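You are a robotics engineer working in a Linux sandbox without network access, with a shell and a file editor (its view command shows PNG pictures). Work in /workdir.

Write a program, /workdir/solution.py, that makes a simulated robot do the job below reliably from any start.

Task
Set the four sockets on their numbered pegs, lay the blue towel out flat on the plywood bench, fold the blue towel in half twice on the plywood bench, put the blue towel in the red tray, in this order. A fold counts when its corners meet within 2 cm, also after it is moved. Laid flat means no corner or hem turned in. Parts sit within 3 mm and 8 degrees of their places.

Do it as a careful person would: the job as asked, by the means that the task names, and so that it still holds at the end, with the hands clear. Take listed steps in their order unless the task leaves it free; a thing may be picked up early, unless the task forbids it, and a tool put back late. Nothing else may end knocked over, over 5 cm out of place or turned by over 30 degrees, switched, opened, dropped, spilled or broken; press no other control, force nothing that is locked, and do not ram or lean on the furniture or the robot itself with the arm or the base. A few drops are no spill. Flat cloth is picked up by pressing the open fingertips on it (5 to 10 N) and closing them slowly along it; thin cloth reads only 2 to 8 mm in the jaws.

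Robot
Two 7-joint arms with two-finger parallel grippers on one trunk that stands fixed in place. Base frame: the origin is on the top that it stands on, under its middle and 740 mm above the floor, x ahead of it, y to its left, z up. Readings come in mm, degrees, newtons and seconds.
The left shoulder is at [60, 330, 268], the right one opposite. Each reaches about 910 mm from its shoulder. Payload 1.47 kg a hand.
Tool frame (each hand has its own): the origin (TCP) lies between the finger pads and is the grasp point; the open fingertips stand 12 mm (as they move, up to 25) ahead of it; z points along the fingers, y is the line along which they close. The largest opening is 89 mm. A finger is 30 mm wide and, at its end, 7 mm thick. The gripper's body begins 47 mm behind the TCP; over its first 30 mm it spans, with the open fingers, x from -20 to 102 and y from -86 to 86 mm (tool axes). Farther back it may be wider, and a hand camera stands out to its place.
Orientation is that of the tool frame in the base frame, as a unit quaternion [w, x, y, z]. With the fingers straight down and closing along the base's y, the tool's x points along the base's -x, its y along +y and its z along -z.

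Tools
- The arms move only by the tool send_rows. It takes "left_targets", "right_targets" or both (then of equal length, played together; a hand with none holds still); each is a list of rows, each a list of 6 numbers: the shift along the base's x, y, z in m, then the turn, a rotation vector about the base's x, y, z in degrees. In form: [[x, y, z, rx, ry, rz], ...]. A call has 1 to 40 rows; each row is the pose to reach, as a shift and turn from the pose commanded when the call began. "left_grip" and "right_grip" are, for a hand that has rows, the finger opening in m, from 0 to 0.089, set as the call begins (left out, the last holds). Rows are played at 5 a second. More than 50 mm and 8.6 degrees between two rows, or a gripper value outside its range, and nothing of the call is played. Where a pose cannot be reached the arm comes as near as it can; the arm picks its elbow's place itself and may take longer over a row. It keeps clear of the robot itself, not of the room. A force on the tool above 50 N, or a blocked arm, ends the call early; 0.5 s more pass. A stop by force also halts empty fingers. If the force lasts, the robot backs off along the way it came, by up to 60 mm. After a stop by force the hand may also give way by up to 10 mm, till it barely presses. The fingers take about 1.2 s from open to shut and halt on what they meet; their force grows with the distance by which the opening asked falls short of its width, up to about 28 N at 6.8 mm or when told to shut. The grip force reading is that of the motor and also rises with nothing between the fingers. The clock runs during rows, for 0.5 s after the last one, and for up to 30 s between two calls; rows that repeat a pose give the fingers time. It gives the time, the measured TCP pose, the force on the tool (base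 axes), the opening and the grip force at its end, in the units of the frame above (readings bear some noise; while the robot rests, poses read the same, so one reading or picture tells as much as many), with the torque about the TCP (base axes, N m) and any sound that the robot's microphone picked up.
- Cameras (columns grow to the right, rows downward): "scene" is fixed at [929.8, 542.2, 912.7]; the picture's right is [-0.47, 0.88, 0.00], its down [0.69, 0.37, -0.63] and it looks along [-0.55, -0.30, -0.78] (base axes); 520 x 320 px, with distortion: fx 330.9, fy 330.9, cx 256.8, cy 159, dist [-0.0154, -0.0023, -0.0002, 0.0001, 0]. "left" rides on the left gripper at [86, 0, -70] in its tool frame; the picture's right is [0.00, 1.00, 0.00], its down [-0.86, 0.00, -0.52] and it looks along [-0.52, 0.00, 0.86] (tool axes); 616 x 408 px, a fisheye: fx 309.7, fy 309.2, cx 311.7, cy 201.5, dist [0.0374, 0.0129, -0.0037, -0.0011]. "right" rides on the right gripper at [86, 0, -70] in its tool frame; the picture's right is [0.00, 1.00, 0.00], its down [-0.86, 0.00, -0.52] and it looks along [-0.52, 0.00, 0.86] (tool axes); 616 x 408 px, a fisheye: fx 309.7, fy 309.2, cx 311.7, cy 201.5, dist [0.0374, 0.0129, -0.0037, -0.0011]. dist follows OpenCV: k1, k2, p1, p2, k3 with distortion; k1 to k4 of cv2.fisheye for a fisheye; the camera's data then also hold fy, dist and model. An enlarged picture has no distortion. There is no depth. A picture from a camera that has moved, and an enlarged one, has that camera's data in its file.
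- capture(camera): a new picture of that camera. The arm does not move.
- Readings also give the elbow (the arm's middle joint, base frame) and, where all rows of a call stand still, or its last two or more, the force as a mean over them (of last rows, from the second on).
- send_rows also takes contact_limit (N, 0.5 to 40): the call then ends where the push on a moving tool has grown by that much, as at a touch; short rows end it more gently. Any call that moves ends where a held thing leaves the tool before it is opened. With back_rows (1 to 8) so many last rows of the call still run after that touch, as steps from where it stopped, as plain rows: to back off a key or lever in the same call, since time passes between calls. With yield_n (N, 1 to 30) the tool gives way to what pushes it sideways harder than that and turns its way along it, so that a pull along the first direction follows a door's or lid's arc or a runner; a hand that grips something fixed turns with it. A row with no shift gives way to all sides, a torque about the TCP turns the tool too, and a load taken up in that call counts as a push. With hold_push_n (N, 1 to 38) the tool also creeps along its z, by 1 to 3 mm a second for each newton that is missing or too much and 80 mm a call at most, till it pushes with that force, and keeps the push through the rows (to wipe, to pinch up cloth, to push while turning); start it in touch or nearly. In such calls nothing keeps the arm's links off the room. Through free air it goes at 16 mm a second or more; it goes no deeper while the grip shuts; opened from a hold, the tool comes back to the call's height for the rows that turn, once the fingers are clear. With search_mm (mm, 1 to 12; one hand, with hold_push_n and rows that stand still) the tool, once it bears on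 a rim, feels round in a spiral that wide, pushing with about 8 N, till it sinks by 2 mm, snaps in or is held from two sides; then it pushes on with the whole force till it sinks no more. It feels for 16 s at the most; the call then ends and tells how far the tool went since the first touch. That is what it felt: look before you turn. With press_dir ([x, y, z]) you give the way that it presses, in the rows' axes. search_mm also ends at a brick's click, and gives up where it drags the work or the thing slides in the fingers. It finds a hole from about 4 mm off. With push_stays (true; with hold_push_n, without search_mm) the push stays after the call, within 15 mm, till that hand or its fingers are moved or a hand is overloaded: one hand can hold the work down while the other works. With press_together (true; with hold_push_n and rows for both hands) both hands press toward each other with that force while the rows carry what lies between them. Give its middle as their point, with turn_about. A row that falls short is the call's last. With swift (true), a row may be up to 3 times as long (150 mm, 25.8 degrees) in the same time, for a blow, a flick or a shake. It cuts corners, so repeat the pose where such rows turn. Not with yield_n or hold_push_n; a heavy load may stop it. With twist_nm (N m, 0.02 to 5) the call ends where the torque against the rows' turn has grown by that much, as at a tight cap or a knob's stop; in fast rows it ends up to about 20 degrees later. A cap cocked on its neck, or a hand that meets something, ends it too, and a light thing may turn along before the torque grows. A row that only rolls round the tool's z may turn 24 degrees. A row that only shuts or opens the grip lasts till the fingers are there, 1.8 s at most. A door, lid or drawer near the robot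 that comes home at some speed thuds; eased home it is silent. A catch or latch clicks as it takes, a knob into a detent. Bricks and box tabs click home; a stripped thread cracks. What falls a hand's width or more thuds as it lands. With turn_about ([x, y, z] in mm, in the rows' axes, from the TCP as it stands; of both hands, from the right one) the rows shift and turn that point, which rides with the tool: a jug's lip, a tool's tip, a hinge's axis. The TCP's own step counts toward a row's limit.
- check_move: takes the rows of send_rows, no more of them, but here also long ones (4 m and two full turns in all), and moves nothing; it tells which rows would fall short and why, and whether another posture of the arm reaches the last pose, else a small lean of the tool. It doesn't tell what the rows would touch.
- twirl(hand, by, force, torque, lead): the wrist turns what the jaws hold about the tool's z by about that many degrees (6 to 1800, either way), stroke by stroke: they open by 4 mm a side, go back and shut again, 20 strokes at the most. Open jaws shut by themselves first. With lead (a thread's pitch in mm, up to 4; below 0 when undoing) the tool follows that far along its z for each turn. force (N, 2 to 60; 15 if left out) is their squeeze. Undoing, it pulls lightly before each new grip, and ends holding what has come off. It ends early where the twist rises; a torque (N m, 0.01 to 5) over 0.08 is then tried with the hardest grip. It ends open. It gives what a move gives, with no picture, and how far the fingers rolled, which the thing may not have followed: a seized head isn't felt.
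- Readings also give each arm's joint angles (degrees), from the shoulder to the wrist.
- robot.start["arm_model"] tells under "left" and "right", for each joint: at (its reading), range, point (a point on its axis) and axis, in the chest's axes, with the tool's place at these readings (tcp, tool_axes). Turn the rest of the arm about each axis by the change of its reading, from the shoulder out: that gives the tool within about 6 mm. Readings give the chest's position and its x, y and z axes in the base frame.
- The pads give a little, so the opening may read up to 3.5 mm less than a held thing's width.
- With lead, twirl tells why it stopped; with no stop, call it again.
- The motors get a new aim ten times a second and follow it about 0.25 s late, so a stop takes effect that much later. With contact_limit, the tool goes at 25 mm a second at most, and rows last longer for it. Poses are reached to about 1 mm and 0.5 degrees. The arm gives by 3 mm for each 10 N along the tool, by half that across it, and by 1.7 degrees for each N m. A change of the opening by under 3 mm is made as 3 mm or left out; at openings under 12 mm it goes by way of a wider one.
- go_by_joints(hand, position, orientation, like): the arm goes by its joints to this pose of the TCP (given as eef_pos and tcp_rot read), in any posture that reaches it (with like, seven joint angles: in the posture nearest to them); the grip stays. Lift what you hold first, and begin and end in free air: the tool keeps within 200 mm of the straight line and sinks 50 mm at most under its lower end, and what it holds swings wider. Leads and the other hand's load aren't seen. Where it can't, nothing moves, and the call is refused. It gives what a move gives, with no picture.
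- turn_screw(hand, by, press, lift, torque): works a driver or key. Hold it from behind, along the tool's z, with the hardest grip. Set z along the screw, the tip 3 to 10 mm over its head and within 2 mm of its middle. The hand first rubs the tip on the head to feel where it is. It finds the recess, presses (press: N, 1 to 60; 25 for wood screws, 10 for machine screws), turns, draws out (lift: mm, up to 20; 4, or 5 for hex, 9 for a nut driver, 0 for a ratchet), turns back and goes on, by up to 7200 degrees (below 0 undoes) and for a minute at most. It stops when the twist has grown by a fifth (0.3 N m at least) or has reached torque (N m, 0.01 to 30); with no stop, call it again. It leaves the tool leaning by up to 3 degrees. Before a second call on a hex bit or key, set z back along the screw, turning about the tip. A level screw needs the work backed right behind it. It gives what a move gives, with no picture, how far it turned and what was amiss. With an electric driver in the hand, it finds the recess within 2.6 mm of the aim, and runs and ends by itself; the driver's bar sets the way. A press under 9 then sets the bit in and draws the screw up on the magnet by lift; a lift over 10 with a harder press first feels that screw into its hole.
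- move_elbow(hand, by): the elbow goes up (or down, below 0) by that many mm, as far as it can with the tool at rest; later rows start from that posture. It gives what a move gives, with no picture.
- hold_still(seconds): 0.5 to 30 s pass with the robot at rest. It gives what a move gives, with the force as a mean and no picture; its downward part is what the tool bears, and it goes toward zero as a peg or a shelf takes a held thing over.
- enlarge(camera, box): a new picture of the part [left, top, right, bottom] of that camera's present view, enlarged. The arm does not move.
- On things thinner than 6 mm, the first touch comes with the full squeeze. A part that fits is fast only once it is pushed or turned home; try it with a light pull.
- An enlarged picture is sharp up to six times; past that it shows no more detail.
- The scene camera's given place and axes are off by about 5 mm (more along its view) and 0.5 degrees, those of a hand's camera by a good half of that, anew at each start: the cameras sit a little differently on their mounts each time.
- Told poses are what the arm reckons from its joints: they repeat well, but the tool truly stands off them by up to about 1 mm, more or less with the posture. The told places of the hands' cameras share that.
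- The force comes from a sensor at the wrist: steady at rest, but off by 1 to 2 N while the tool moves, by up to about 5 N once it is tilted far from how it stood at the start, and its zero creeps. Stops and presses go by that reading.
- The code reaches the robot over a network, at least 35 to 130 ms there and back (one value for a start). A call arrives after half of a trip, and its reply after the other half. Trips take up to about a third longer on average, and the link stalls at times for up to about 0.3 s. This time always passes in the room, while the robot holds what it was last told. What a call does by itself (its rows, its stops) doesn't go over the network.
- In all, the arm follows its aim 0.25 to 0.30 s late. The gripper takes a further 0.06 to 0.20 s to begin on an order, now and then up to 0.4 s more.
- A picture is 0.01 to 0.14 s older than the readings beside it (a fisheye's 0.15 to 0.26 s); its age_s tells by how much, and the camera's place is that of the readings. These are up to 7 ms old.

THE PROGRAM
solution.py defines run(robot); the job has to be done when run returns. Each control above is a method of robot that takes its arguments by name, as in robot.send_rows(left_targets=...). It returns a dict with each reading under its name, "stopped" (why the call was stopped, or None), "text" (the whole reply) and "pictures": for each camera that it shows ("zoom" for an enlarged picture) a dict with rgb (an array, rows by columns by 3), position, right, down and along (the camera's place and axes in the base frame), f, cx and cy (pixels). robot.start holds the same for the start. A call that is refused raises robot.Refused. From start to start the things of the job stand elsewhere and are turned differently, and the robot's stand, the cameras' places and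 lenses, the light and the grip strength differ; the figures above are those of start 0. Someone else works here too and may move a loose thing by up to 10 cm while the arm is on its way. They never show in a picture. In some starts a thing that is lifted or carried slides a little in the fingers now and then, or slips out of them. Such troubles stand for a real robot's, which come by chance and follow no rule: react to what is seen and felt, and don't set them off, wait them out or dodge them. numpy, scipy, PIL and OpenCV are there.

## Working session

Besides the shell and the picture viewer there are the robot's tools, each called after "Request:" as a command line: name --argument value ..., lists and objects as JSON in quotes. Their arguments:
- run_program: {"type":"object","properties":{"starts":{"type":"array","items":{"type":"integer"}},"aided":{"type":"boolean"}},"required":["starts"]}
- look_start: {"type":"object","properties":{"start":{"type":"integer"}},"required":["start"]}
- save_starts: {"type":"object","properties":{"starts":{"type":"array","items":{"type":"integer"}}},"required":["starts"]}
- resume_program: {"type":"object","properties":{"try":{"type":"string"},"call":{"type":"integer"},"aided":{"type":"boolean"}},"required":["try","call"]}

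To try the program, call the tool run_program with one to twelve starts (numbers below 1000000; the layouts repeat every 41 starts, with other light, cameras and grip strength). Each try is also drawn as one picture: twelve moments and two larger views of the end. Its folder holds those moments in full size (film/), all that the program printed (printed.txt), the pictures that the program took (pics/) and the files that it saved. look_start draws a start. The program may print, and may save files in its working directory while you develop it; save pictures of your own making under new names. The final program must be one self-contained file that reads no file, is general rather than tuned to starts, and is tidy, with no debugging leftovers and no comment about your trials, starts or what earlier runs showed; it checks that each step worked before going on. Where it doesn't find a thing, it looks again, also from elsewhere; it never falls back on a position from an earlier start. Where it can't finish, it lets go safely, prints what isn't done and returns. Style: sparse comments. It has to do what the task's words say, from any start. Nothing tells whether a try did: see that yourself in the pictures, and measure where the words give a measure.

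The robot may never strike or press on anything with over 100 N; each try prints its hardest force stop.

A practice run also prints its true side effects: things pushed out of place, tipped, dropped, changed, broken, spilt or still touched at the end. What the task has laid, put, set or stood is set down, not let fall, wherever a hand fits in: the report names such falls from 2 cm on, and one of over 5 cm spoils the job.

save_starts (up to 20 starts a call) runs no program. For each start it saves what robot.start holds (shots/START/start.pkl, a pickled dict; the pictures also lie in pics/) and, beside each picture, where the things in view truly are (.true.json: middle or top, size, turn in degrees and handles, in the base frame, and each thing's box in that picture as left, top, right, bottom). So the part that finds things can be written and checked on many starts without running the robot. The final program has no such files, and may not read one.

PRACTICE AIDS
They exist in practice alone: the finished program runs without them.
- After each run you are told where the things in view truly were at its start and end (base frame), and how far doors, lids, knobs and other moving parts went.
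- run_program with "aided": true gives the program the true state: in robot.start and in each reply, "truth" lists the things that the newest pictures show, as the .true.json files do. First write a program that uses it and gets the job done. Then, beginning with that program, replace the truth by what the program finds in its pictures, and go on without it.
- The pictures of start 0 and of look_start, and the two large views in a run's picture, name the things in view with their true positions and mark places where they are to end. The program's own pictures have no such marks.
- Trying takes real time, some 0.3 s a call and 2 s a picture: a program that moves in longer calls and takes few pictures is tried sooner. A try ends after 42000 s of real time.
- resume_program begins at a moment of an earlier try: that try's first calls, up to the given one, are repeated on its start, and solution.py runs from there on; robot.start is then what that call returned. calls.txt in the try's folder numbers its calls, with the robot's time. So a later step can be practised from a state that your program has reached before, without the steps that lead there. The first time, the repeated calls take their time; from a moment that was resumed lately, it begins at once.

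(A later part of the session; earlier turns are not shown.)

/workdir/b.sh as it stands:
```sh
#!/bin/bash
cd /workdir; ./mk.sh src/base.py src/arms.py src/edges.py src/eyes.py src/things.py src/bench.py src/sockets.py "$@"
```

```bash
cd /workdir && ls && cat t.sh && wc -l src/*.py && cat src/dbg2.py && cat exp/e30.py
```

```text
__pycache__
b.sh
ed.py
exp
last.sh
lg.sh
lib.py
log.txt
looks.py
mk.sh
old
pics
runs
shots
show.sh
sim
solution.py
src
start0
sum.py
t.sh
t_col.py
t_fing.py
t_fk.py
t_geo.py
t_lay.py
t_rail.py
t_sock.py
t_x.py
tmp
tools.py
z.sh
#!/bin/bash
cd /workdir; ./b.sh src/cloth.py src/towel.py src/folder.py src/dbg.py src/dbg2.py "$@"
   249 src/arms.py
   161 src/base.py
    93 src/bench.py
   199 src/cloth.py
    89 src/dbg.py
    59 src/dbg2.py
    38 src/edges.py
    87 src/eyes.py
   243 src/folder.py
   380 src/sockets.py
   261 src/things.py
   440 src/towel.py
  2299 total
def gaps(A, tag=""):
    if not truth(A, "towel"): return
    C = corners(A); log(tag, "T", C.astype(int).tolist(), truth(A, "towel")[0]["lies_open"], truth(A, "towel")[0]["top_z"], "01,23,03,12,02,13:", [round(dist(C[i], C[j])) for i, j in ((0, 1), (2, 3), (0, 3), (1, 2), (0, 2), (1, 3))])
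_f0 = _fmt
def _fmt(v):
    if isinstance(v, Tip): return f"Tip({v.xy.round()} a{v.angle:.0f} f{v.flaw:.0f})"
    if isinstance(v, Sheet): return f"Sheet(area {v.area / 1314:.1f} box {dist(*v.box[:2]):.0f}x{dist(*v.box[1:3]):.0f} hid {len(v.hidden)} {' '.join(_fmt(t)[3:] for t in v.tips)})"
    if isinstance(v, Hem): return f"Hem({v.tip.xy.round()} {heading(v.along):.0f} free {v.free:.0f})"
    if isinstance(v, Tray): return f"Tray({v.middle.round()} {v.yaw} {v.sure})"
    return _f0(v)
_look = TowelFolder.look
def _look2(self):
    s = _look(self); log(f"[{self.arms.now['t']} #{_n[0]}] LOOK", _fmt(s), "misfit", [round(s.misfit(*d)) for d in ((450, 292), (292, 225), (225, 146))]); gaps(self.arms); return s
TowelFolder.look = _look2
_tray = Tray.__init__
def _tray2(self, *a):
    _tray(self, *a); log("TRAY", _fmt(self), [(t["top"], t["yaw"]) for t in truth(_A[0], "tray") if "top" in t])
Tray.__init__ = _tray2
SNAP = [True]
def _snapper(cls, name, z=80):
    f = cls.__dict__[name]
    def g(self, *a, **k):
        r = f(self, *a, **k)
        if SNAP[0]: snap(self.arms, (*self.centre, z), 380)
        return r
    setattr(cls, name, g)
trace(ClothHands, "lay", "take", "hoist", "peek", args=False); trace(Arms, "unwind")
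_pk = ClothHands.peek
def _pk2(self, *a):
    r = _pk(self, *a); gaps(self.arms, "   PEEK"); return r
ClothHands.peek = _pk2
import os
def start_towel(robot):
    W = Worker(robot); B = W.bench; F = TowelFolder(W)
    for h in HANDS: W.arms.withdraw(h, 120)
    W.arms.note(robot.capture(camera="scene"))
    b = [t for t in W.arms.now["truth"] if "bench" in t["name"]][0]; e = toward(b["yaw"])
    cam = robot.capture(camera="scene")["pictures"]["scene"]["position"]
    name = "/workdir/tmp/state_%d_%d_%d.pkl" % tuple(cam)
    B.rail = Rail(np.array(b["top"][:2]) - 402 * e - 140 * across(e), b["yaw"] + 90)
    B.sockets = {k: Socket(k, at(B.rail.peg(k), 12)) for k in range(4)}
    if os.path.exists(name):
        bench, eyes, lens, tray = pickle.load(open(name, "rb"))
        B.__dict__.update(bench); W.eyes.error, W.eyes.wood = eyes; W.eyes.lens = {h: Picture(d) for h, d in lens.items()}
        F.tray = Tray.__new__(Tray); F.tray.__dict__.update(tray); F.hands.map_room(F.tray)
        C = corners(W.arms)[:, :2]; F.near, F.axis = C.mean(0), toward(90)
        return F
    F.begin()
    pickle.dump(({k: v for k, v in B.__dict__.items() if isinstance(v, np.ndarray)}, (W.eyes.error, W.eyes.wood), {h: p.data for h, p in W.eyes.lens.items()}, F.tray.__dict__), open(name, "wb"))
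    return F
trace(ClothHands, "find_end", args=False)
def raw(A, hand, half=45, point=None):
    rot = A.rot(hand); q = rot.inv().apply((tips_of(A.aim[hand]) if point is None else point) - A.pos(hand)) - CAMERA_AT
    c = CAMERA_AXES @ q; r = math.hypot(*c[:2]); uv = c[:2] / r * math.atan2(r, c[2]) * 312 + [310, 202]; k = min(200, max(52, half * 310 / np.linalg.norm(q)))
    uv = np.clip(uv, k, [616 - k, 408 - k])
    if A.moving: A.wait(0.5)
    A.note(A.robot.enlarge(camera=hand, box=[int(v) for v in (uv[0] - k, uv[1] - k, uv[0] + k, uv[1] + k)]))
def quick(robot):
    W = Worker(robot); H = ClothHands(W); return W.arms, H
def _step(cls, *names):
    for name in names:
        def w(f, name=name):
            def g(self, *a, **k):
                log(f"[{self.arms.now['t']} #{_n[0]}] STEP {name}")
                try:
                    return f(self, *a, **k)
                except Trouble as e:
                    log(f"[{self.arms.now['t']} #{_n[0]}] TROUBLE in {name}: {e}"); raise
            return g
        setattr(cls, name, w(cls.__dict__[name]))
_step(TowelFolder, "gather", "take_peak", "spread", "fold", "stow"); _step(ClothHands, "pat", "trail", "unpinch")
def _watch(cls, *names):
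    for name in names:
        def w(f, name=name):
            def g(self, *a, **k):
                try:
                    return f(self, *a, **k)
                except Trouble as e:
                    log(f"[{self.arms.now['t']} #{_n[0]}] TROUBLE in {name}: {e}"); raise
            return g
        setattr(cls, name, w(cls.__dict__[name]))
_watch(TowelFolder, "look"); _watch(ClothHands, "take", "find_end"); _watch(SocketSetter, "step")
_look3 = TowelFolder.look
def _look4(self):
    if self.arms.now["t"] > TMAX: raise SystemError("late")
    return _look3(self)
TowelFolder.look = _look4
TMAX = 9999
_ho = ClothHands.hoist
def _ho2(self, *a, **k):
    r = _ho(self, *a, **k); A = self.arms; snap(A, (*self.line()[0], a[0] / 2), 280); gaps(A, "   HANG"); return r
ClothHands.hoist = _ho2
```

```bash
cd /workdir && cat src/base.py src/arms.py
```

```text
import contextlib
import copy
import itertools
import math

import cv2
import numpy as np
from scipy import ndimage, optimize, spatial
from scipy.spatial.transform import Rotation

HANDS = ("left", "right")
OPEN = 89.0
UP = np.array([0.0, 0.0, 1.0])


class Trouble(Exception):
    pass


def other(hand):
    return "right" if hand == "left" else "left"


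def wrap(angle, period=360.0):
    return (angle + period / 2) % period - period / 2


def unit(v):
    v = np.asarray(v, float)
    return v / max(np.linalg.norm(v), 1e-9)


def heading(v):
    return math.degrees(math.atan2(v[1], v[0]))


def toward(angle):
    return np.array([math.cos(math.radians(angle)), math.sin(math.radians(angle))])


def at(xy, z):
    return np.array([xy[0], xy[1], z], float)


def dist(a, b):
    return float(np.linalg.norm(np.asarray(a, float) - np.asarray(b, float)))


def across(v):
    return np.array([-v[1], v[0]])


def pose(xy, z, yaw, lean=(0.0, 0.0)):
    """Position, heading of the camera side, and the level direction (degrees long) in which the fingers swing."""
    return np.array([xy[0], xy[1], z, yaw, lean[0], lean[1]], float)


def swing(lean):
    return Rotation.from_rotvec([lean[1], -lean[0], 0.0], degrees=True)


def tool_rot(p):
    return swing(p[4:]) * Rotation.from_euler("ZX", [p[3], 180.0], degrees=True)


def pose_of(pos, rot, near_yaw):
    fingers = rot.apply(UP)
    lean = unit(fingers[:2]) * math.degrees(math.acos(np.clip(-fingers[2], -1, 1)))
    yaw = heading((swing(lean).inv() * rot).apply([1, 0, 0]))
    return pose(pos, pos[2], near_yaw + wrap(yaw - near_yaw), lean)


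def pitched(xy, z, yaw, pitch):
    return pose(xy, z, yaw, pitch * toward(yaw))


def raised(p, by):
    return p + [0, 0, by, 0, 0, 0]


class Picture:
    def __init__(self, data):
        self.data = data
        self.rgb = np.ascontiguousarray(data["rgb"]).astype(np.uint8)
        self.pos = np.array(data["position"], float)
        self.axes = np.array([data["right"], data["down"], data["along"]], float)
        self.f = np.array([data["f"], data.get("fy", data["f"])], float)
        self.c = np.array([data["cx"], data["cy"]], float)
        self.model = data.get("model")
        self.k = np.array(data.get("dist", np.zeros(5)), float)
        self.h, self.w = self.rgb.shape[:2]

    def project(self, points):
        q = (np.asarray(points, float) - self.pos) @ self.axes.T
        k = self.k
        if self.model == "fisheye":
            r = np.maximum(np.hypot(q[..., 0], q[..., 1]), 1e-9)
            t = np.arctan2(r, q[..., 2])
            t2 = t * t
            bent = t * (1 + t2 * (k[0] + t2 * (k[1] + t2 * (k[2] + t2 * k[3]))))
            uv = q[..., :2] * (np.where(t < 1.4, bent, 9.0) / r)[..., None]
        else:
            uv = q[..., :2] / np.maximum(q[..., 2:], 1e-3)
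            r2 = np.minimum((uv ** 2).sum(-1, keepdims=True), 2.0)
            uv = uv * (1 + r2 * (k[0] + r2 * k[1]))
        return uv * self.f + self.c

    def rays(self, pixels):
        uv = (np.asarray(pixels, float) - self.c) / self.f
        bent = np.maximum(np.linalg.norm(uv, axis=-1, keepdims=True), 1e-9)
        k, t = self.k, bent
        for _ in range(8):
            t2 = t * t
            if self.model == "fisheye":
                t = bent / (1 + t2 * (k[0] + t2 * (k[1] + t2 * (k[2] + t2 * k[3]))))
            else:
                t = bent / (1 + t2 * (k[0] + t2 * k[1]))
        if self.model != "fisheye":
            t = np.arctan(t)
        return np.concatenate([uv / bent * np.sin(t), np.cos(t)], -1) @ self.axes

    def on_plane(self, pixels, z):
        d = self.rays(pixels)
        return self.pos + d * ((z - self.pos[2]) / np.minimum(d[..., 2:], -1e-3))

    def shows(self, points, margin=0):
        uv = self.project(points)
        return ((uv >= margin) & (uv <= np.array([self.w, self.h]) - 1 - margin)).all(-1)

    def sample(self, points, image):
        uv = self.project(points).astype(np.float32)
        return cv2.remap(image, uv[..., 0], uv[..., 1], cv2.INTER_LINEAR)

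    def placed(self, pos, axes):
        twin = copy.copy(self)
        twin.pos, twin.axes = pos, axes
        return twin

    def nudged(self, error):
        """Corrected by a shift along the camera's own axes and a roll."""
        turn = Rotation.from_rotvec(error[3] * self.axes[2], degrees=True)
        return self.placed(self.pos + error[:3] @ self.axes, turn.apply(self.axes))


class Grid:
    """A raster on the bench: columns along x, rows along y."""

    def __init__(self, centre, half, step):
        self.step = step
        self.shape = tuple(int(2 * h / step) + 1 for h in np.broadcast_to(half, 2)[::-1])
        self.origin = np.asarray(centre[:2], float) - (np.array(self.shape[::-1]) - 1) * step / 2

    def points(self, z=0.0):
        v, u = np.indices(self.shape)
        return np.dstack([self.origin[0] + u * self.step, self.origin[1] + v * self.step, np.full(self.shape, z)])

    def xy(self, cells):
        return self.origin + np.asarray(cells, float) * self.step

    def cells(self, xy):
        return (np.asarray(xy, float)[..., :2] - self.origin) / self.step
def fingertip(opening):
    return 25 - 13 * (opening / OPEN) ** 2.6


def hand_points(opening):
    """The hand's outside, in tool axes."""
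    steps = ((0, 0), (7, 0), (7, 9), (13, 19), (13, 32), (23, 42), (38, 58))
    fingers = [(x, side * (opening / 2 + out), fingertip(opening) - back)
               for x in np.linspace(-15, 15, 5) for out, back in steps for side in (1, -1)]
    blocks = (((-20, 20), (-45, -15, 15, 45), (-47,)), ((-38, 38), (-45, -15, 15, 45), (-70, -100, -150, -210)),
              ((-72,), (-25, 0, 25), (-85, -105, -125)), ((55, 75, 102), (-18, 0, 18), (-52, -85)))
    return np.array(fingers + [p for block in blocks for p in itertools.product(*block)], float)


def hand_gap(a, b):
    if dist(a[:3], b[:3]) > 480:
        return math.inf
    return spatial.distance.cdist(*(p[:3] + tool_rot(p).apply(hand_points(40)) for p in (a, b))).min()


def turn_rate(a, b):
    """By how much the tool would turn from a to b at its highest rate on the way."""
    rots = [tool_rot(p) for p in np.linspace(a, b, 13)]
    return 12 * math.degrees(max((r * s.inv()).magnitude() for r, s in zip(rots, rots[1:])))


class Arms:
    """Both arms in absolute terms. Yaw is not wrapped, so that it follows the last joint."""

    def __init__(self, robot):
        self.robot = robot
        self.now = {}
        self.aim = {}
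        self.moving = False
        self.note(robot.start)
        model = robot.start["arm_model"]
        self.shoulder = {h: np.array(model[h]["point"][0]) + robot.start["chest position"] for h in HANDS}
        for hand in HANDS:
            sign = -np.sign(model[hand]["axis"][0][2])
            self.aim[hand] = pose(self.pos(hand), 0, self.azimuth(hand, self.pos(hand)) + sign * self.joints(hand)[6])
            self.settle(hand)

    def note(self, reply):
        self.now.update({k: v for k, v in reply.items() if k != "pictures"})
        return reply

    def pos(self, hand):
        return np.array(self.now[hand + "_eef_pos"], float)

    def rot(self, hand):
        w, x, y, z = self.now[hand + "_tcp_rot"]
        return Rotation.from_quat([x, y, z, w])

    def force(self, hand):
        return np.array(self.now[hand + "_wrist_force"], float)

    def width(self, hand):
        return float(self.now[hand + "_grip_width"])

    def joints(self, hand):
        return np.array(self.now[hand + "_joint angles"], float)

    def outward(self, hand, xy):
        return unit(np.asarray(xy[:2]) - self.shoulder[hand][:2])

    def azimuth(self, hand, xy):
        return heading(self.outward(hand, xy))

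    def radius(self, hand, xy):
        return dist(xy[:2], self.shoulder[hand][:2])

    def wrist(self, hand, p):
        """Where the wrist comes to stand, from the shoulder."""
        return p[:3] + swing(p[4:]).apply(at(-76 * self.outward(hand, p), 247)) - self.shoulder[hand]

    def stretch(self, hand, p):
        wrist = self.wrist(hand, p)
        if wrist[2] < 0 and math.hypot(*wrist[:2]) < 300:
            wrist[2] = 0
        return float(np.linalg.norm(wrist))

    def strain(self, hand, p):
        """How awkward a pose is for the arm."""
        twist, stretch = abs(p[3] - self.azimuth(hand, p)), self.stretch(hand, p)
        apart = min(self.radius(other(hand), p[:3] + swing(p[4:]).apply(UP * back)) for back in (80, 247))
        if twist > 155 or not 130 < stretch < 665 or apart < 228 or abs(heading(self.wrist(hand, p))) > 135:
            return math.inf
        return ((twist / 100) ** 2 + (max(0, 190 - stretch) / 25) ** 2 + (max(0, stretch - 570) / 40) ** 2
                + (max(0, 280 - apart) / 30) ** 2 + math.hypot(*p[4:]) / 30)

    def reaching(self, hand, xy, z, yaw=None):
        """Fingers as nearly down as the arm's length allows."""
        yaw = self.aim[hand][3] if yaw is None else yaw
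        out = self.outward(hand, xy)
        sense = 1 if self.stretch(hand, pose(xy, z, yaw)) > 400 else -1
        for lean in range(0, 64, 3):
            p = pose(xy, z, yaw, sense * lean * out)
            if 190 < self.stretch(hand, p) < 620:
                break
        return p

    def settle(self, hand):
        """Take the measured pose as the commanded one."""
        self.aim[hand] = pose_of(self.pos(hand), self.rot(hand), self.aim[hand][3])

    def easy_yaw(self, hand, xy, yaw, period=360.0):
        """The equivalent of yaw that keeps the last joint nearest its middle."""
        middle = self.azimuth(hand, xy)
        return middle + wrap(yaw - middle, period)

    def here(self, hand, xy=None, z=None, yaw=None, lean=None):
        now = self.aim[hand]
        return pose(now if xy is None else xy, now[2] if z is None else z,
                    now[3] if yaw is None else yaw, now[4:] if lean is None else lean)

    def rows(self, hand, poses):
        start = self.aim[hand]
        back = tool_rot(start).inv()
        return [[float(v) for v in np.r_[(p[:3] - start[:3]) / 1000, (tool_rot(p) * back).as_rotvec(degrees=True)]]
                for p in poses]

    def send(self, tracks, grips=None, **options):
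        """One call; tracks maps a hand to its poses, row by row. Tells whether it was cut short."""
        for hand, poses in tracks.items():
            options[hand + "_targets"] = self.rows(hand, poses)
        for hand, opening in (grips or {}).items():
            options[hand + "_grip"] = float(np.clip(opening, 0, OPEN)) / 1000
        reply = self.note(self.robot.send_rows(**options))
        self.moving = True
        halt = reply["stopped"] or next((key for key in reply if "out of reach" in key), None)
        for hand, poses in tracks.items():
            self.aim[hand] = np.array(poses[-1], float)
            if halt or "hold_push_n" in options:
                self.settle(hand)
        return halt

    def tracks(self, ways, speed):
        """Rows through the way points of each hand, leg by leg in step."""
        here = {h: self.aim[h] for h in ways}
        tracks = {h: [] for h in ways}
        for leg in range(len(next(iter(ways.values())))):
            count = 0
            for h in ways:
                step = ways[h][leg] - here[h]
                sinking = step[2] < 0 and ways[h][leg][2] < 130
                count = max(count, math.ceil(np.linalg.norm(step[:3]) / min(speed / 5, 48) - 0.01),
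                            math.ceil(-step[2] / 18 - 0.01) * sinking,
                            math.ceil(turn_rate(here[h], ways[h][leg]) / 8.3 - 0.01))
            for h in ways:
                tracks[h] += list(np.linspace(here[h], ways[h][leg], count + 1)[1:])
                here[h] = ways[h][leg]
        return {h: t or [ways[h][-1]] for h, t in tracks.items()}

    def way(self, hand, goal, z, start=None):
        """Up to height z, round the arm's own foot, and down."""
        start = self.aim[hand] if start is None else start
        a, b = raised(start, max(0, z - start[2])), raised(goal, max(0, z - goal[2]))
        points, first, last = [a], self.azimuth(hand, a), self.azimuth(hand, b)
        nearest = min(self.radius(hand, p) for p in np.linspace(a, b, 11))
        if nearest < 220 and abs(last - first) > 30:
            for share in np.linspace(0, 1, 2 + int(abs(last - first) / 30))[1:-1]:
                radius = max(230, (1 - share) * self.radius(hand, a) + share * self.radius(hand, b))
                xy = self.shoulder[hand][:2] + radius * toward(first + share * (last - first))
                points.append(np.r_[xy, (a + share * (b - a))[2:]])
        return points + [b, goal]

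    def withdraw(self, hand, z):
        """Up to height z; where that is barred, back along the fingers or away from the robot."""
        for _ in range(4):
            p = self.aim[hand]
            if p[2] > z - 3 or not self.attempt({hand: [self.here(hand, z=z)]}):
                return
            p = self.aim[hand]
            for way in (swing(p[4:]).apply(UP), at(unit(p[:2]), 1), at(self.outward(hand, p), 1),
                        at(self.outward(other(hand), p), 0.3)):
                steps = [p + np.r_[d * way, 0, 0, 0] for d in (10, 20, 30)]
                if self.possible({hand: steps}) and not self.attempt({hand: steps[-1:]}):
                    break

    def astray(self, hand):
        """Whether the upper arm has rolled so far that rows may soon lead nowhere."""
        return abs(self.joints(hand)[2]) > 65

    def unwind(self, hand, goal, like):
        self.withdraw(hand, 220)
        x, y, z, w = tool_rot(goal).as_quat()
        try:
            self.note(self.robot.go_by_joints(hand=hand, position=goal[:3].tolist(), orientation=[w, x, y, z], like=like))
        except self.robot.Refused:
            return
        self.aim[hand], self.moving = goal, True
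        self.settle(hand)

    def clashes(self, tracks):
        """Whether these rows bring one hand against the other."""
        least = min(12, hand_gap(*self.aim.values()) - 2)
        return any(hand_gap(*row) < least for row in zip(*(tracks.get(h, itertools.repeat(self.aim[h])) for h in HANDS)))

    def possible(self, ways):
        if self.clashes(self.tracks(ways, 240)):
            return False
        here = {h: self.aim[h] for h in ways}
        tracks = {h: [] for h in ways}
        for leg in zip(*ways.values()):
            if all(np.allclose(p, here[h]) for h, p in zip(ways, leg)):
                continue
            count = 1 + int(max(np.abs(p - here[h])[3:].sum() for h, p in zip(ways, leg)) / 60)
            for h, p in zip(ways, leg):
                tracks[h] += list(np.linspace(here[h], p, count + 1)[1:])
                here[h] = p
        if not any(tracks.values()):
            return True
        picks = np.unique(np.linspace(0, max(map(len, tracks.values())) - 1, 40).round().astype(int))
        try:
            reply = self.robot.check_move(**{h + "_targets": self.rows(h, np.array(t)[picks]) for h, t in tracks.items()})
        except self.robot.Refused:
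            return False
        return not any("fall short" in key for key in reply)

    def attempt(self, ways, speed=240.0, grips=None, **options):
        tracks = self.tracks(ways, speed)
        if self.clashes(tracks):
            return "the hands would touch"
        while True:
            total = len(next(iter(tracks.values())))
            count = 1
            while count < min(40, total) and all(
                    np.abs(t[count][3:] - self.aim[h][3:]).sum() < 170 for h, t in tracks.items()):
                count += 1
            halt = self.send({h: t[:count] for h, t in tracks.items()}, grips, **options)
            if halt or count == total:
                return halt
            tracks, grips = {h: t[count:] for h, t in tracks.items()}, None

    def follow(self, ways, **options):
        halt = self.attempt(ways, **options)
        if halt:
            raise Trouble("a move was cut short: " + halt)

    def move(self, hand, *way, grip=None, **options):
        self.follow({hand: list(way)}, grips=None if grip is None else {hand: grip}, **options)

    def grip(self, hands, opening, rows=1, **options):
        hands = [hands] if isinstance(hands, str) else hands
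        return self.send({h: [self.aim[h]] * rows for h in hands}, {h: opening for h in hands}, **options)

    def wait(self, seconds):
        self.note(self.robot.hold_still(seconds=seconds))
        self.moving = False
```

```bash
cd /workdir && cat src/towel.py
```

```text
HOVER, LOW, HIGH = 150.0, 295.0, 860.0
PRESS2 = 16
PINCH, SCOOP, BITE, DEEP = 36.0, 55.0, 42.0, 50.0


def on_tips(xy, z, yaw, lean=(0.0, 0.0)):
    """The pose that has the shut fingertips at this place."""
    p = pose(xy, z, yaw, lean)
    p[:3] += swing(p[4:]).apply(24 * UP)
    return p


def tips_of(p):
    return p[:3] - swing(p[4:]).apply(24 * UP)


def shifted(p, by):
    return p + np.r_[by, 0, 0, 0, 0]


def beside(point, yaw, lean, back):
    """Camera down, the fingers toward this point from where yaw heads."""
    return pose(point[:2] + back * toward(yaw), point[2], yaw, -lean * toward(yaw))


class Spot:
    """A place to take hold, the heading along which the jaws close there, and that in which the cloth runs off.

    From a closer view, update tells where the place has got to."""

    def __init__(self, xy, closing, inward=0.0, update=None, opening=PINCH, corner=False):
        self.xy, self.closing, self.inward = xy, closing, inward
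        self.update, self.opening, self.corner = update, opening, corner
        self.layers = 1

    @classmethod
    def on_hem(cls, sheet, hem, along):
        xy = hem.spot(along)
        return cls(xy, heading(hem.along), heading(hem.tip.inward), lambda seen: xy + sheet.slide(seen, xy))

    @classmethod
    def on_corner(cls, sheet, tip, depth=38.0):
        xy = tip.xy + depth * tip.inward
        return cls(xy, heading(tip.inward), heading(tip.inward), lambda seen: xy + sheet.slide(seen, xy), corner=True)

    @classmethod
    def anywhere(cls, xy, closing, inward):
        def update(seen):
            if seen.depth(xy) < 8:
                raise Trouble("the towel does not lie as expected")
            return xy

        return cls(xy, closing, inward, update)


class ClothHands:
    """Pinching, hanging and laying, with the choice of where."""

    def __init__(self, worker):
        self.worker, self.arms, self.eyes, self.bench = worker, worker.arms, worker.eyes, worker.bench
        self.holding = {}
        self.spoilt = []

    def map_room(self, tray):
        def inside(mask):
            return (ndimage.distance_transform_edt(mask) - ndimage.distance_transform_edt(~mask)) * bench.grid.step

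        bench = self.bench
        xy = bench.grid.points()[..., :2]
        bench.relief = np.maximum(130.0 * ndimage.binary_dilation(bench.wall), 30.0 * (abs(tray.gap(xy) + 2) < 9))
        free = ~bench.wall & (tray.gap(xy) > 0) & (bench.rail.gap(xy) > 0) & (np.linalg.norm(xy, axis=2) > 55)
        for hand in HANDS:
            free &= np.linalg.norm(xy - self.arms.shoulder[hand][:2], axis=2) > 68
        self.room, self.clear = inside(free & bench.top), inside(free)
        cells = xy[::4, ::4][self.room[::4, ::4] > 10]
        self.cells = cells[self.awkward("left", cells) + self.awkward("right", cells) < 40]
        self.centre = self.cells[np.argmin(self.cramped(self.cells, 250) / 20 + self.awkward_pair(
            self.cells + [0, 230], self.cells - [0, 230]))]
        self.spot = self.cells[np.argmin(self.cramped(self.cells, 220) + (((self.cells - [300, 0]) / 14) ** 2).sum(1))]

    def cramped(self, xy, margin):
        return (np.maximum(0, margin - self.bench.lookup(self.room, xy)) / 10) ** 2

    def hemmed_in(self, xy, margin):
        """As cramped, but beyond the bench's edge there is room."""
        return (np.maximum(0, margin - self.bench.lookup(self.clear, xy)) / 10) ** 2

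    def awkward(self, hand, xy):
        """A quick guess at the strain of working at these places."""
        own, apart = (np.linalg.norm(xy - self.arms.shoulder[h][:2], axis=-1) for h in (hand, other(hand)))
        return ((np.maximum(0, 300 - own) / 45) ** 2 + (np.maximum(0, own - 540) / 55) ** 2
                + (np.maximum(0, 300 - apart) / 30) ** 2 + (np.maximum(0, 130 - xy[..., 0]) / 30) ** 2)

    def awkward_pair(self, a, b):
        sine = (a - b)[..., 1] / np.linalg.norm(a - b, axis=-1)
        return np.minimum(self.awkward("left", a) + self.awkward("right", b) + 2 * (1 - sine) ** 4,
                          self.awkward("left", b) + self.awkward("right", a) + 2 * (1 + sine) ** 4)

    def aloft(self, hand, xy, z, yaw):
        """The fingertips at this place, as nearly down as the arm's length allows."""
        out = self.arms.outward(hand, xy)
        sense = 1 if self.arms.stretch(hand, on_tips(xy, z, yaw)) > 400 else -1
        for lean in range(0, 64, 3):
            p = on_tips(xy, max(z, 7 + lean / 4), yaw, sense * lean * out)
            if 190 < self.arms.stretch(hand, p) < 610:
                break
        return p

    def facing(self, hand, xy, inward):
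        """The yaw at which the held cloth runs off in this direction, as far as the wrist allows."""
        middle = self.arms.azimuth(hand, xy)
        return middle + np.clip(wrap(inward - self.holding[hand].inward - middle), -115, 115)

    def toil(self, hand, p, opening=PINCH):
        """The strain of a pose; without bound where the hand would touch something other than the bench."""
        points = p[:3] + tool_rot(p).apply(hand_points(opening))
        height = self.bench.height(points[:, :2], margin=6, cloth=0)
        return math.inf if ((height > 0) & (points[:, 2] < height + 5)).any() else self.arms.strain(hand, p)

    def pinches(self, hand, spot):
        """Cost and pose of each way for this hand to take hold there."""
        options = []
        for turn, pitch in itertools.product((90, -90), (0,) if spot.opening == SCOOP else (0, -12, -24, 12, 24)):
            yaw = self.arms.easy_yaw(hand, spot.xy, spot.closing + turn)
            p = on_tips(spot.xy + np.sign(pitch) * 8 * toward(yaw), abs(pitch) / 4, yaw, pitch * toward(yaw))
            cost = self.toil(hand, p, spot.opening) + abs(pitch) / 15 + 5 * sum(dist(p, old) < 14 for old in self.spoilt)
            if cost < math.inf:
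                options.append((cost, p))
        return sorted(options, key=lambda o: o[0])

    def singles(self, hands, spot, cost=0.0):
        return [(cost + more, {hand: (p, spot)}) for hand in hands for more, p in self.pinches(hand, spot)]

    def pairings(self, first, second):
        for a, b in (HANDS, HANDS[::-1]):
            crossing = 2 * (1 - self.worker.side(a) * unit(first.xy - second.xy)[1]) ** 4
            for (cost, p), (more, q) in itertools.product(self.pinches(a, first), self.pinches(b, second)):
                gap = min(hand_gap(p, q), hand_gap(on_tips(first.xy, 0, p[3]), on_tips(second.xy, 0, q[3])))
                if gap > 16:
                    yield cost + more + crossing + (max(0, 45 - gap) / 16) ** 2, {a: (p, first), b: (q, second)}

    def hover(self, p):
        return raised(p, HOVER - p[2])

    def approach(self, grips):
        """Brings the hands, one after the other, over their pinches if the way down is open."""
        arms = self.arms
        for order in itertools.permutations(grips):
            ways = {hand: [arms.aim[hand]] for hand in grips}
            for hand in order:
                for p in arms.way(hand, self.hover(grips[hand][0]), TRAVEL):
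                    for h in grips:
                        ways[h].append(p if h == hand else ways[h][-1])
            if arms.possible({h: ways[h] + [grips[h][0]] for h in grips}):
                for hand in order:
                    p, spot = grips[hand]
                    arms.move(hand, *arms.way(hand, self.hover(p), TRAVEL), grip=spot.opening)
                return True
        return False

    def reach(self, options):
        """Approaches the cheapest option that works; each is a cost and, hand by hand, a pose and its spot."""
        options = sorted(options, key=lambda o: o[0])[:8]
        for afresh in (False, True):
            for hand in HANDS:
                if hand not in self.holding and (afresh or self.arms.astray(hand)):
                    self.worker.park(hand)
            for _, grips in options:
                for hand in HANDS:
                    if hand not in grips and hand not in self.holding:
                        self.worker.park(hand)
                if self.approach(grips):
                    return grips
        raise Trouble("the towel is out of reach")

    def glance(self, hand):
        return Sheet(self.bench, [self.eyes.look(hand)], self.arms.aim[hand], half=300, step=1.0)

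    def peek(self, hand, xy, closing):
        """The towel round this place and its plainly seen corners; the view is widest along the closing heading."""
        options = []
        for turn in (0, 30, -30, 60, -60):
            spot = Spot(xy, closing + turn)
            for cost, p in self.pinches(hand, spot):
                options.append((cost + abs(turn) / 8, {hand: (shifted(p, -30 * toward(p[3])), spot)}))
        self.reach(options)
        sheet = self.glance(hand)
        return sheet, [t for t in sheet.tips if all(dist(t.xy, xy) > 10 for xy in sheet.hidden)]

    def take(self, options):
        """Both hands look before either touches, and they close together, so that neither pulls the other's place away."""
        grips, poses = self.reach(options), {}
        self.spoilt += [p for p, _ in grips.values()]
        for hand, (p, spot) in grips.items():
            poses[hand] = shifted(p, spot.update(self.glance(hand)) - spot.xy)
        self.arms.follow({hand: [self.hover(p), raised(p, 30)] for hand, p in poses.items()})
        for hand, (p, spot) in grips.items():
            self.holding[hand] = copy.copy(spot)
            self.holding[hand].inward -= p[3]
        self.scoop(hand, poses[hand], spot) if spot.opening == SCOOP else self.pinch(poses, spot.layers)
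        if min(map(self.arms.width, grips)) < 0.7:
            raise Trouble("the pinch is empty")
        del self.spoilt[-len(grips):]
        return grips

    def touch(self, hand, p):
        halt = self.arms.attempt({hand: [raised(p, -5)]}, contact_limit=4)
        if not halt or "reach" in halt:
            raise Trouble("the fingers met nothing")

    def pinch(self, poses, layers):
        """Under a firmer press the lower of two layers comes up too."""
        arms, (press, least) = self.arms, ((7, 0.7), (PRESS2, 3.3))[layers - 1]
        for opening in (PINCH, PINCH + 8):
            for hand, p in poses.items():
                arms.move(hand, raised(p, 16), grip=opening)
                self.touch(hand, p)
            for width, rows in ((opening, 1 + 2 * layers), (0, 2 * layers)):
                arms.grip(list(poses), width, rows=rows, hold_push_n=press, press_dir=[0, 0, -1])
            poses, press = {hand: p for hand, p in poses.items() if arms.width(hand) < least}, 1.4 * press
            if not poses:
                break

    def scoop(self, hand, p, spot):
        """The inner finger pins the layers, the outer one sweeps their edges up against it."""
        arms, inward = self.arms, toward(spot.inward)
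        p = p + np.r_[0, 0, 0, 0, 3 * inward]
        arms.move(hand, raised(p, 16))
        self.touch(hand, p)
        p = raised(arms.aim[hand], -2)
        arms.move(hand, p)
        for opening in (46, 38, 29, 21, 12, 0):
            step = shifted(p, (SCOOP - max(opening, 6)) / 2 * inward)
            arms.send({hand: [raised(step, fingertip(opening) - fingertip(SCOOP))]}, {hand: opening})

    def line(self):
        """Middle, heading and length of the line from the right fingertips to the left."""
        a, b = (tips_of(self.arms.aim[hand])[:2] for hand in HANDS)
        return (a + b) / 2, 90 + wrap(heading(a - b) - 90), dist(a, b)

    def abreast(self, stations, turns):
        """Way points of both hands; a station is a line's middle, heading, length and height."""
        return {hand: [self.aloft(hand, middle + self.worker.side(hand) * span / 2 * toward(angle), z, angle + turns[hand])
                       for middle, angle, span, z in stations] for hand in HANDS}

    def turns(self):
        return {hand: self.arms.aim[hand][3] - self.line()[1] for hand in HANDS}

    def hoist(self, z, longest, untwist=False):
        """Lifts what both hands hold and pulls it taut. Gives the span."""
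        arms, turns = self.arms, self.turns()
        middle, angle, span = self.line()
        if untwist:
            turns = {h: self.facing(h, arms.aim[h], angle + 90 + 90 * self.worker.side(h)) - angle for h in HANDS}
        for share in (0, 0.3, 0.6, 1):
            stations = [(middle + share * u ** 2 * (self.centre - middle), angle, span - 4, u * z) for u in (1 / 3, 2 / 3, 1)]
            taut = self.abreast([(stations[-1][0], angle, longest, z)], turns)
            ways = self.abreast(stations, turns)
            if arms.possible({hand: ways[hand] + taut[hand] for hand in HANDS}):
                break
        else:
            raise Trouble("the towel cannot be lifted there")
        arms.follow(ways, speed=130)
        return self.tauten(longest)

    def tauten(self, longest):
        arms, (middle, angle, _) = self.arms, self.line()
        taut = self.abreast([(middle, angle, longest, tips_of(arms.aim["left"])[2])], self.turns())

        def tension():
            return (arms.force("right") - arms.force("left"))[:2] @ toward(angle) / 2

        slack = tension()
        for _ in range(4):
            if not arms.attempt(taut, contact_limit=2.2) or tension() > slack + 1.3:
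                break
        self.check_hold()
        return self.line()[2]

    def check_hold(self):
        if min(self.arms.width(hand) for hand in self.holding) < 0.5:
            raise Trouble("the towel slipped")

    def descent(self, hang, drag, last=7):
        """How far short of its end and how high the held edge goes while a hanging sheet is laid."""
        taut = [(hang * u ** 2 + drag * (0.6 * u ** 3 + 0.4 * u), hang * u) for u in (0.85, 0.65, 0.45, 0.25)]
        return [(hang + drag + 45, hang + 22), *taut, (0, last)]

    def lay_places(self, shape, span, drag, sides, onward):
        """Where to lay a hanging sheet: cost, middle and heading of the held line, direction of travel."""
        cover = np.linspace(np.linspace(shape[0], shape[1], 5), np.linspace(shape[3], shape[2], 5), 6).reshape(-1, 2)
        places = []
        for angle, side in itertools.product(range(0, 181, 10), sides):
            e = toward(angle)
            n = side * across(e)

            def place(s, t):
                return self.cells + s * e - t * n

            cost = np.max([self.cramped(place(s, t), 40) + self.hemmed_in(place(s, t + drag), 10) / 3 for s, t in cover], 0)
            cost[cost > 40] = math.inf
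            for back, weight in ((0, 1), (cover[:, 1].max() + drag + 45, 0.15)):
                cost += weight * (self.awkward("left", place(span / 2, back)) + self.awkward("right", place(-span / 2, back)))
            cost += 2 * (1 - e[1]) ** 4 + onward(place)
            for _ in range(2):
                best = int(np.argmin(cost))
                places.append((cost[best], self.cells[best], angle, n))
                cost = cost + 99 * (np.linalg.norm(self.cells - self.cells[best], axis=1) < 35)
        return sorted(places, key=lambda p: p[0])

    def lay(self, shape, drag, sides, onward, last=7):
        """Draws what hangs between the hands down on the bench; shape is its outline along and behind the held line."""
        arms, turns = self.arms, self.turns()
        middle, angle_now, span = self.line()
        hang = max(t for _, t in shape)
        options = []
        for cost, end, angle, n in self.lay_places(shape, span, drag, sides, onward)[:30]:
            down = [(end - back * n, angle, span - 3, z) for back, z in self.descent(hang, drag, last)]
            over = [(middle + s * (down[0][0] - middle), angle_now + s * (angle - angle_now), *down[0][2:])
                    for s in (0.25, 0.5, 0.75, 1)]
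            over, down = self.abreast(over, turns), self.abreast(down, turns)
            cost += sum(max(self.toil(hand, p) for p in down[hand]) for hand in HANDS)
            options.append((cost + abs(angle - angle_now) / 60, (end, angle, n), over, down))
        for cost, place, over, down in sorted(options, key=lambda o: o[0]):
            if cost < math.inf and arms.possible({hand: over[hand] + down[hand] for hand in HANDS}):
                arms.follow(over, speed=140)
                arms.wait(0.5)
                self.check_hold()
                arms.follow(down, speed=110)
                return place
        raise Trouble("there is no room for the towel")

    def release(self, hands):
        hands = list(hands)
        for hand in hands:
            del self.holding[hand]
        self.arms.grip(hands, 30)
        self.arms.attempt({hand: [raised(self.arms.aim[hand], 100)] for hand in hands})

    def unpinch(self, n):
        """Lands the two held corners tip outward, draws them taut and opens the pinches while pressing."""
        arms, line = self.arms, toward(self.line()[1])

        def moved(*steps):
            return {hand: [raised(shifted(arms.aim[hand], out * self.worker.side(hand) * line + on * n), up)
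                           for out, on, up in steps] for hand in HANDS}

        arms.follow(moved((-10, -3, -13), (-17, -5, -21), (-3, 13, -21)), speed=60)
        for hand in HANDS:
            arms.attempt({hand: [raised(arms.aim[hand], -12)]}, contact_limit=4)
        self.holding = {}
        arms.send(moved(*[(0, 0, -2.4)] * 4), {hand: 40 for hand in HANDS})
        arms.attempt(moved((14, 14, 0)), speed=60)
        arms.attempt(moved((0, 0, 100)))

    def smooth_out(self, hand, way):
        """Lets go of a scooped edge, strokes it out and presses it down."""
        arms = self.arms
        del self.holding[hand]
        arms.grip(hand, 28)
        arms.move(hand, raised(shifted(arms.aim[hand], (BITE + 2) * way), -1), speed=50)
        arms.attempt({hand: [raised(arms.aim[hand], -14)]}, contact_limit=6)
        arms.move(hand, raised(arms.aim[hand], 80), speed=100)

    def dangle(self, hand, z=HIGH, turn=0):
        """Lets the towel hang from level fingers, high over the open bench."""
        way = turn - 80 * self.worker.side(hand)
        return on_tips(self.spot, z, way, 95 * toward(way))

    def find_tail(self, hand, tip):
        """Goes round the hanging towel's lower end, camera down. Gives nothing if that is out of view."""
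        profiles = []
        for yaw in self.worker.side(hand) * np.array([95, 65, 35]):
            self.arms.move(hand, beside(tip - 22 * UP, yaw, 60, 160), grip=OPEN)
            profile = Profile(self.eyes.look(hand), tip[:2])
            if profile.seen:
                profiles.append(profile)
                tail = Tail(profiles, tip[:2])
                tip = np.clip(tail.tip, at(self.spot - 130, LOW), at(self.spot + 130, LOW + 150))
            elif not profiles:
                break
        return tail if len(profiles) > 1 and dist(tail.tip, tip) < 25 else None

    def catch(self, hand):
        """Hangs the towel up and takes its lowest corner flat between the other hand's pads, which leaves no crease."""
        arms, free = self.arms, other(hand)
        middle, z, turn, tip = 60 * self.worker.side(free), HIGH, 0, at(self.spot, LOW)
        self.worker.park(free)
        arms.move(hand, raised(arms.aim[hand], max(0, 200 - arms.aim[hand][2])))
        for _ in range(9):
            if dist(arms.aim[hand], self.dangle(hand, z, turn)) > 1:
                arms.move(hand, self.dangle(hand, z, turn), speed=200)
                arms.wait(2)
            self.check_hold()
            tail = self.find_tail(free, tip)
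            if not tail:
                z, tip = z - 130 if z > HIGH - 200 else HIGH, at(self.spot, LOW)
                arms.move(free, beside(tip, arms.aim[free][3], 60, 220))
                continue
            askew, tip = wrap(middle - tail.plane, 180), tail.tip
            if tail.doubt < 7 and abs(askew) < 48:
                yaw = middle - np.clip(askew, -35, 35)
                arms.move(free, beside(tail.hold - 45 * UP, yaw, 85, 150), beside(tail.hold - 45 * UP, yaw, 108, 60))
                arms.move(free, beside(tail.hold, yaw, 108, 5), speed=90)
                arms.grip(free, 0)
                if arms.width(free) > 0.5:
                    self.holding[free] = Spot(tail.hold, yaw, 180, corner=True)
                    return
                arms.move(free, beside(tail.hold - 45 * UP, yaw, 85, 150), grip=OPEN)
            else:
                more = min((np.clip(turn + askew + k, -45, 45) - turn for k in (0, 180, -180)), key=lambda t: abs(wrap(askew - t, 180)))
                turn, tip = turn + more, at(self.spot, 0) + Rotation.from_euler("z", more, degrees=True).apply(tip - at(self.spot, 0))
        raise Trouble("no corner was caught")

    def level(self, upper):
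        """Brings both holds side by side, fingers down, by turning the line between them."""
        arms, lower, side = self.arms, other(upper), self.worker.side(upper)
        half = 0.4 * dist(arms.aim[upper][:3], arms.aim[lower][:3]) * toward(90 * side)
        arms.follow({upper: [pose(self.spot + 0.8 * half, 540, 0, 45 * toward(-50 * side)), pose(self.spot + half, 340, 90 * side)],
                     lower: [beside(at(self.spot - 0.7 * half, 340), -75 * side, 55, 0), pose(self.spot - half, 340, -90 * side)]}, speed=200)
        self.check_hold()

    def keep_one(self):
        """After a mishap: lets go with all but one hand that still has the towel aloft, and names it."""
        arms = self.arms
        aloft = [hand for hand in self.holding if arms.width(hand) > 0.5 and arms.pos(hand)[2] > 90]
        for hand in [hand for hand in self.holding if hand not in aloft[:1]]:
            self.release([hand])
        return aloft[0] if aloft else None

    def let_go(self):
        """Puts down whatever is still held, in the open."""
        arms, hand = self.arms, self.keep_one()
        if hand:
            way = unit(self.centre - arms.shoulder[other(hand)][:2])
            arms.attempt({hand: [self.aloft(hand, self.centre + t * way, z, arms.azimuth(hand, self.centre))
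                                 for t, z in ((-60, 520), (70, 40))]}, speed=200)
            self.release([hand])
        for hand in HANDS:
            arms.withdraw(hand, HOVER)
```

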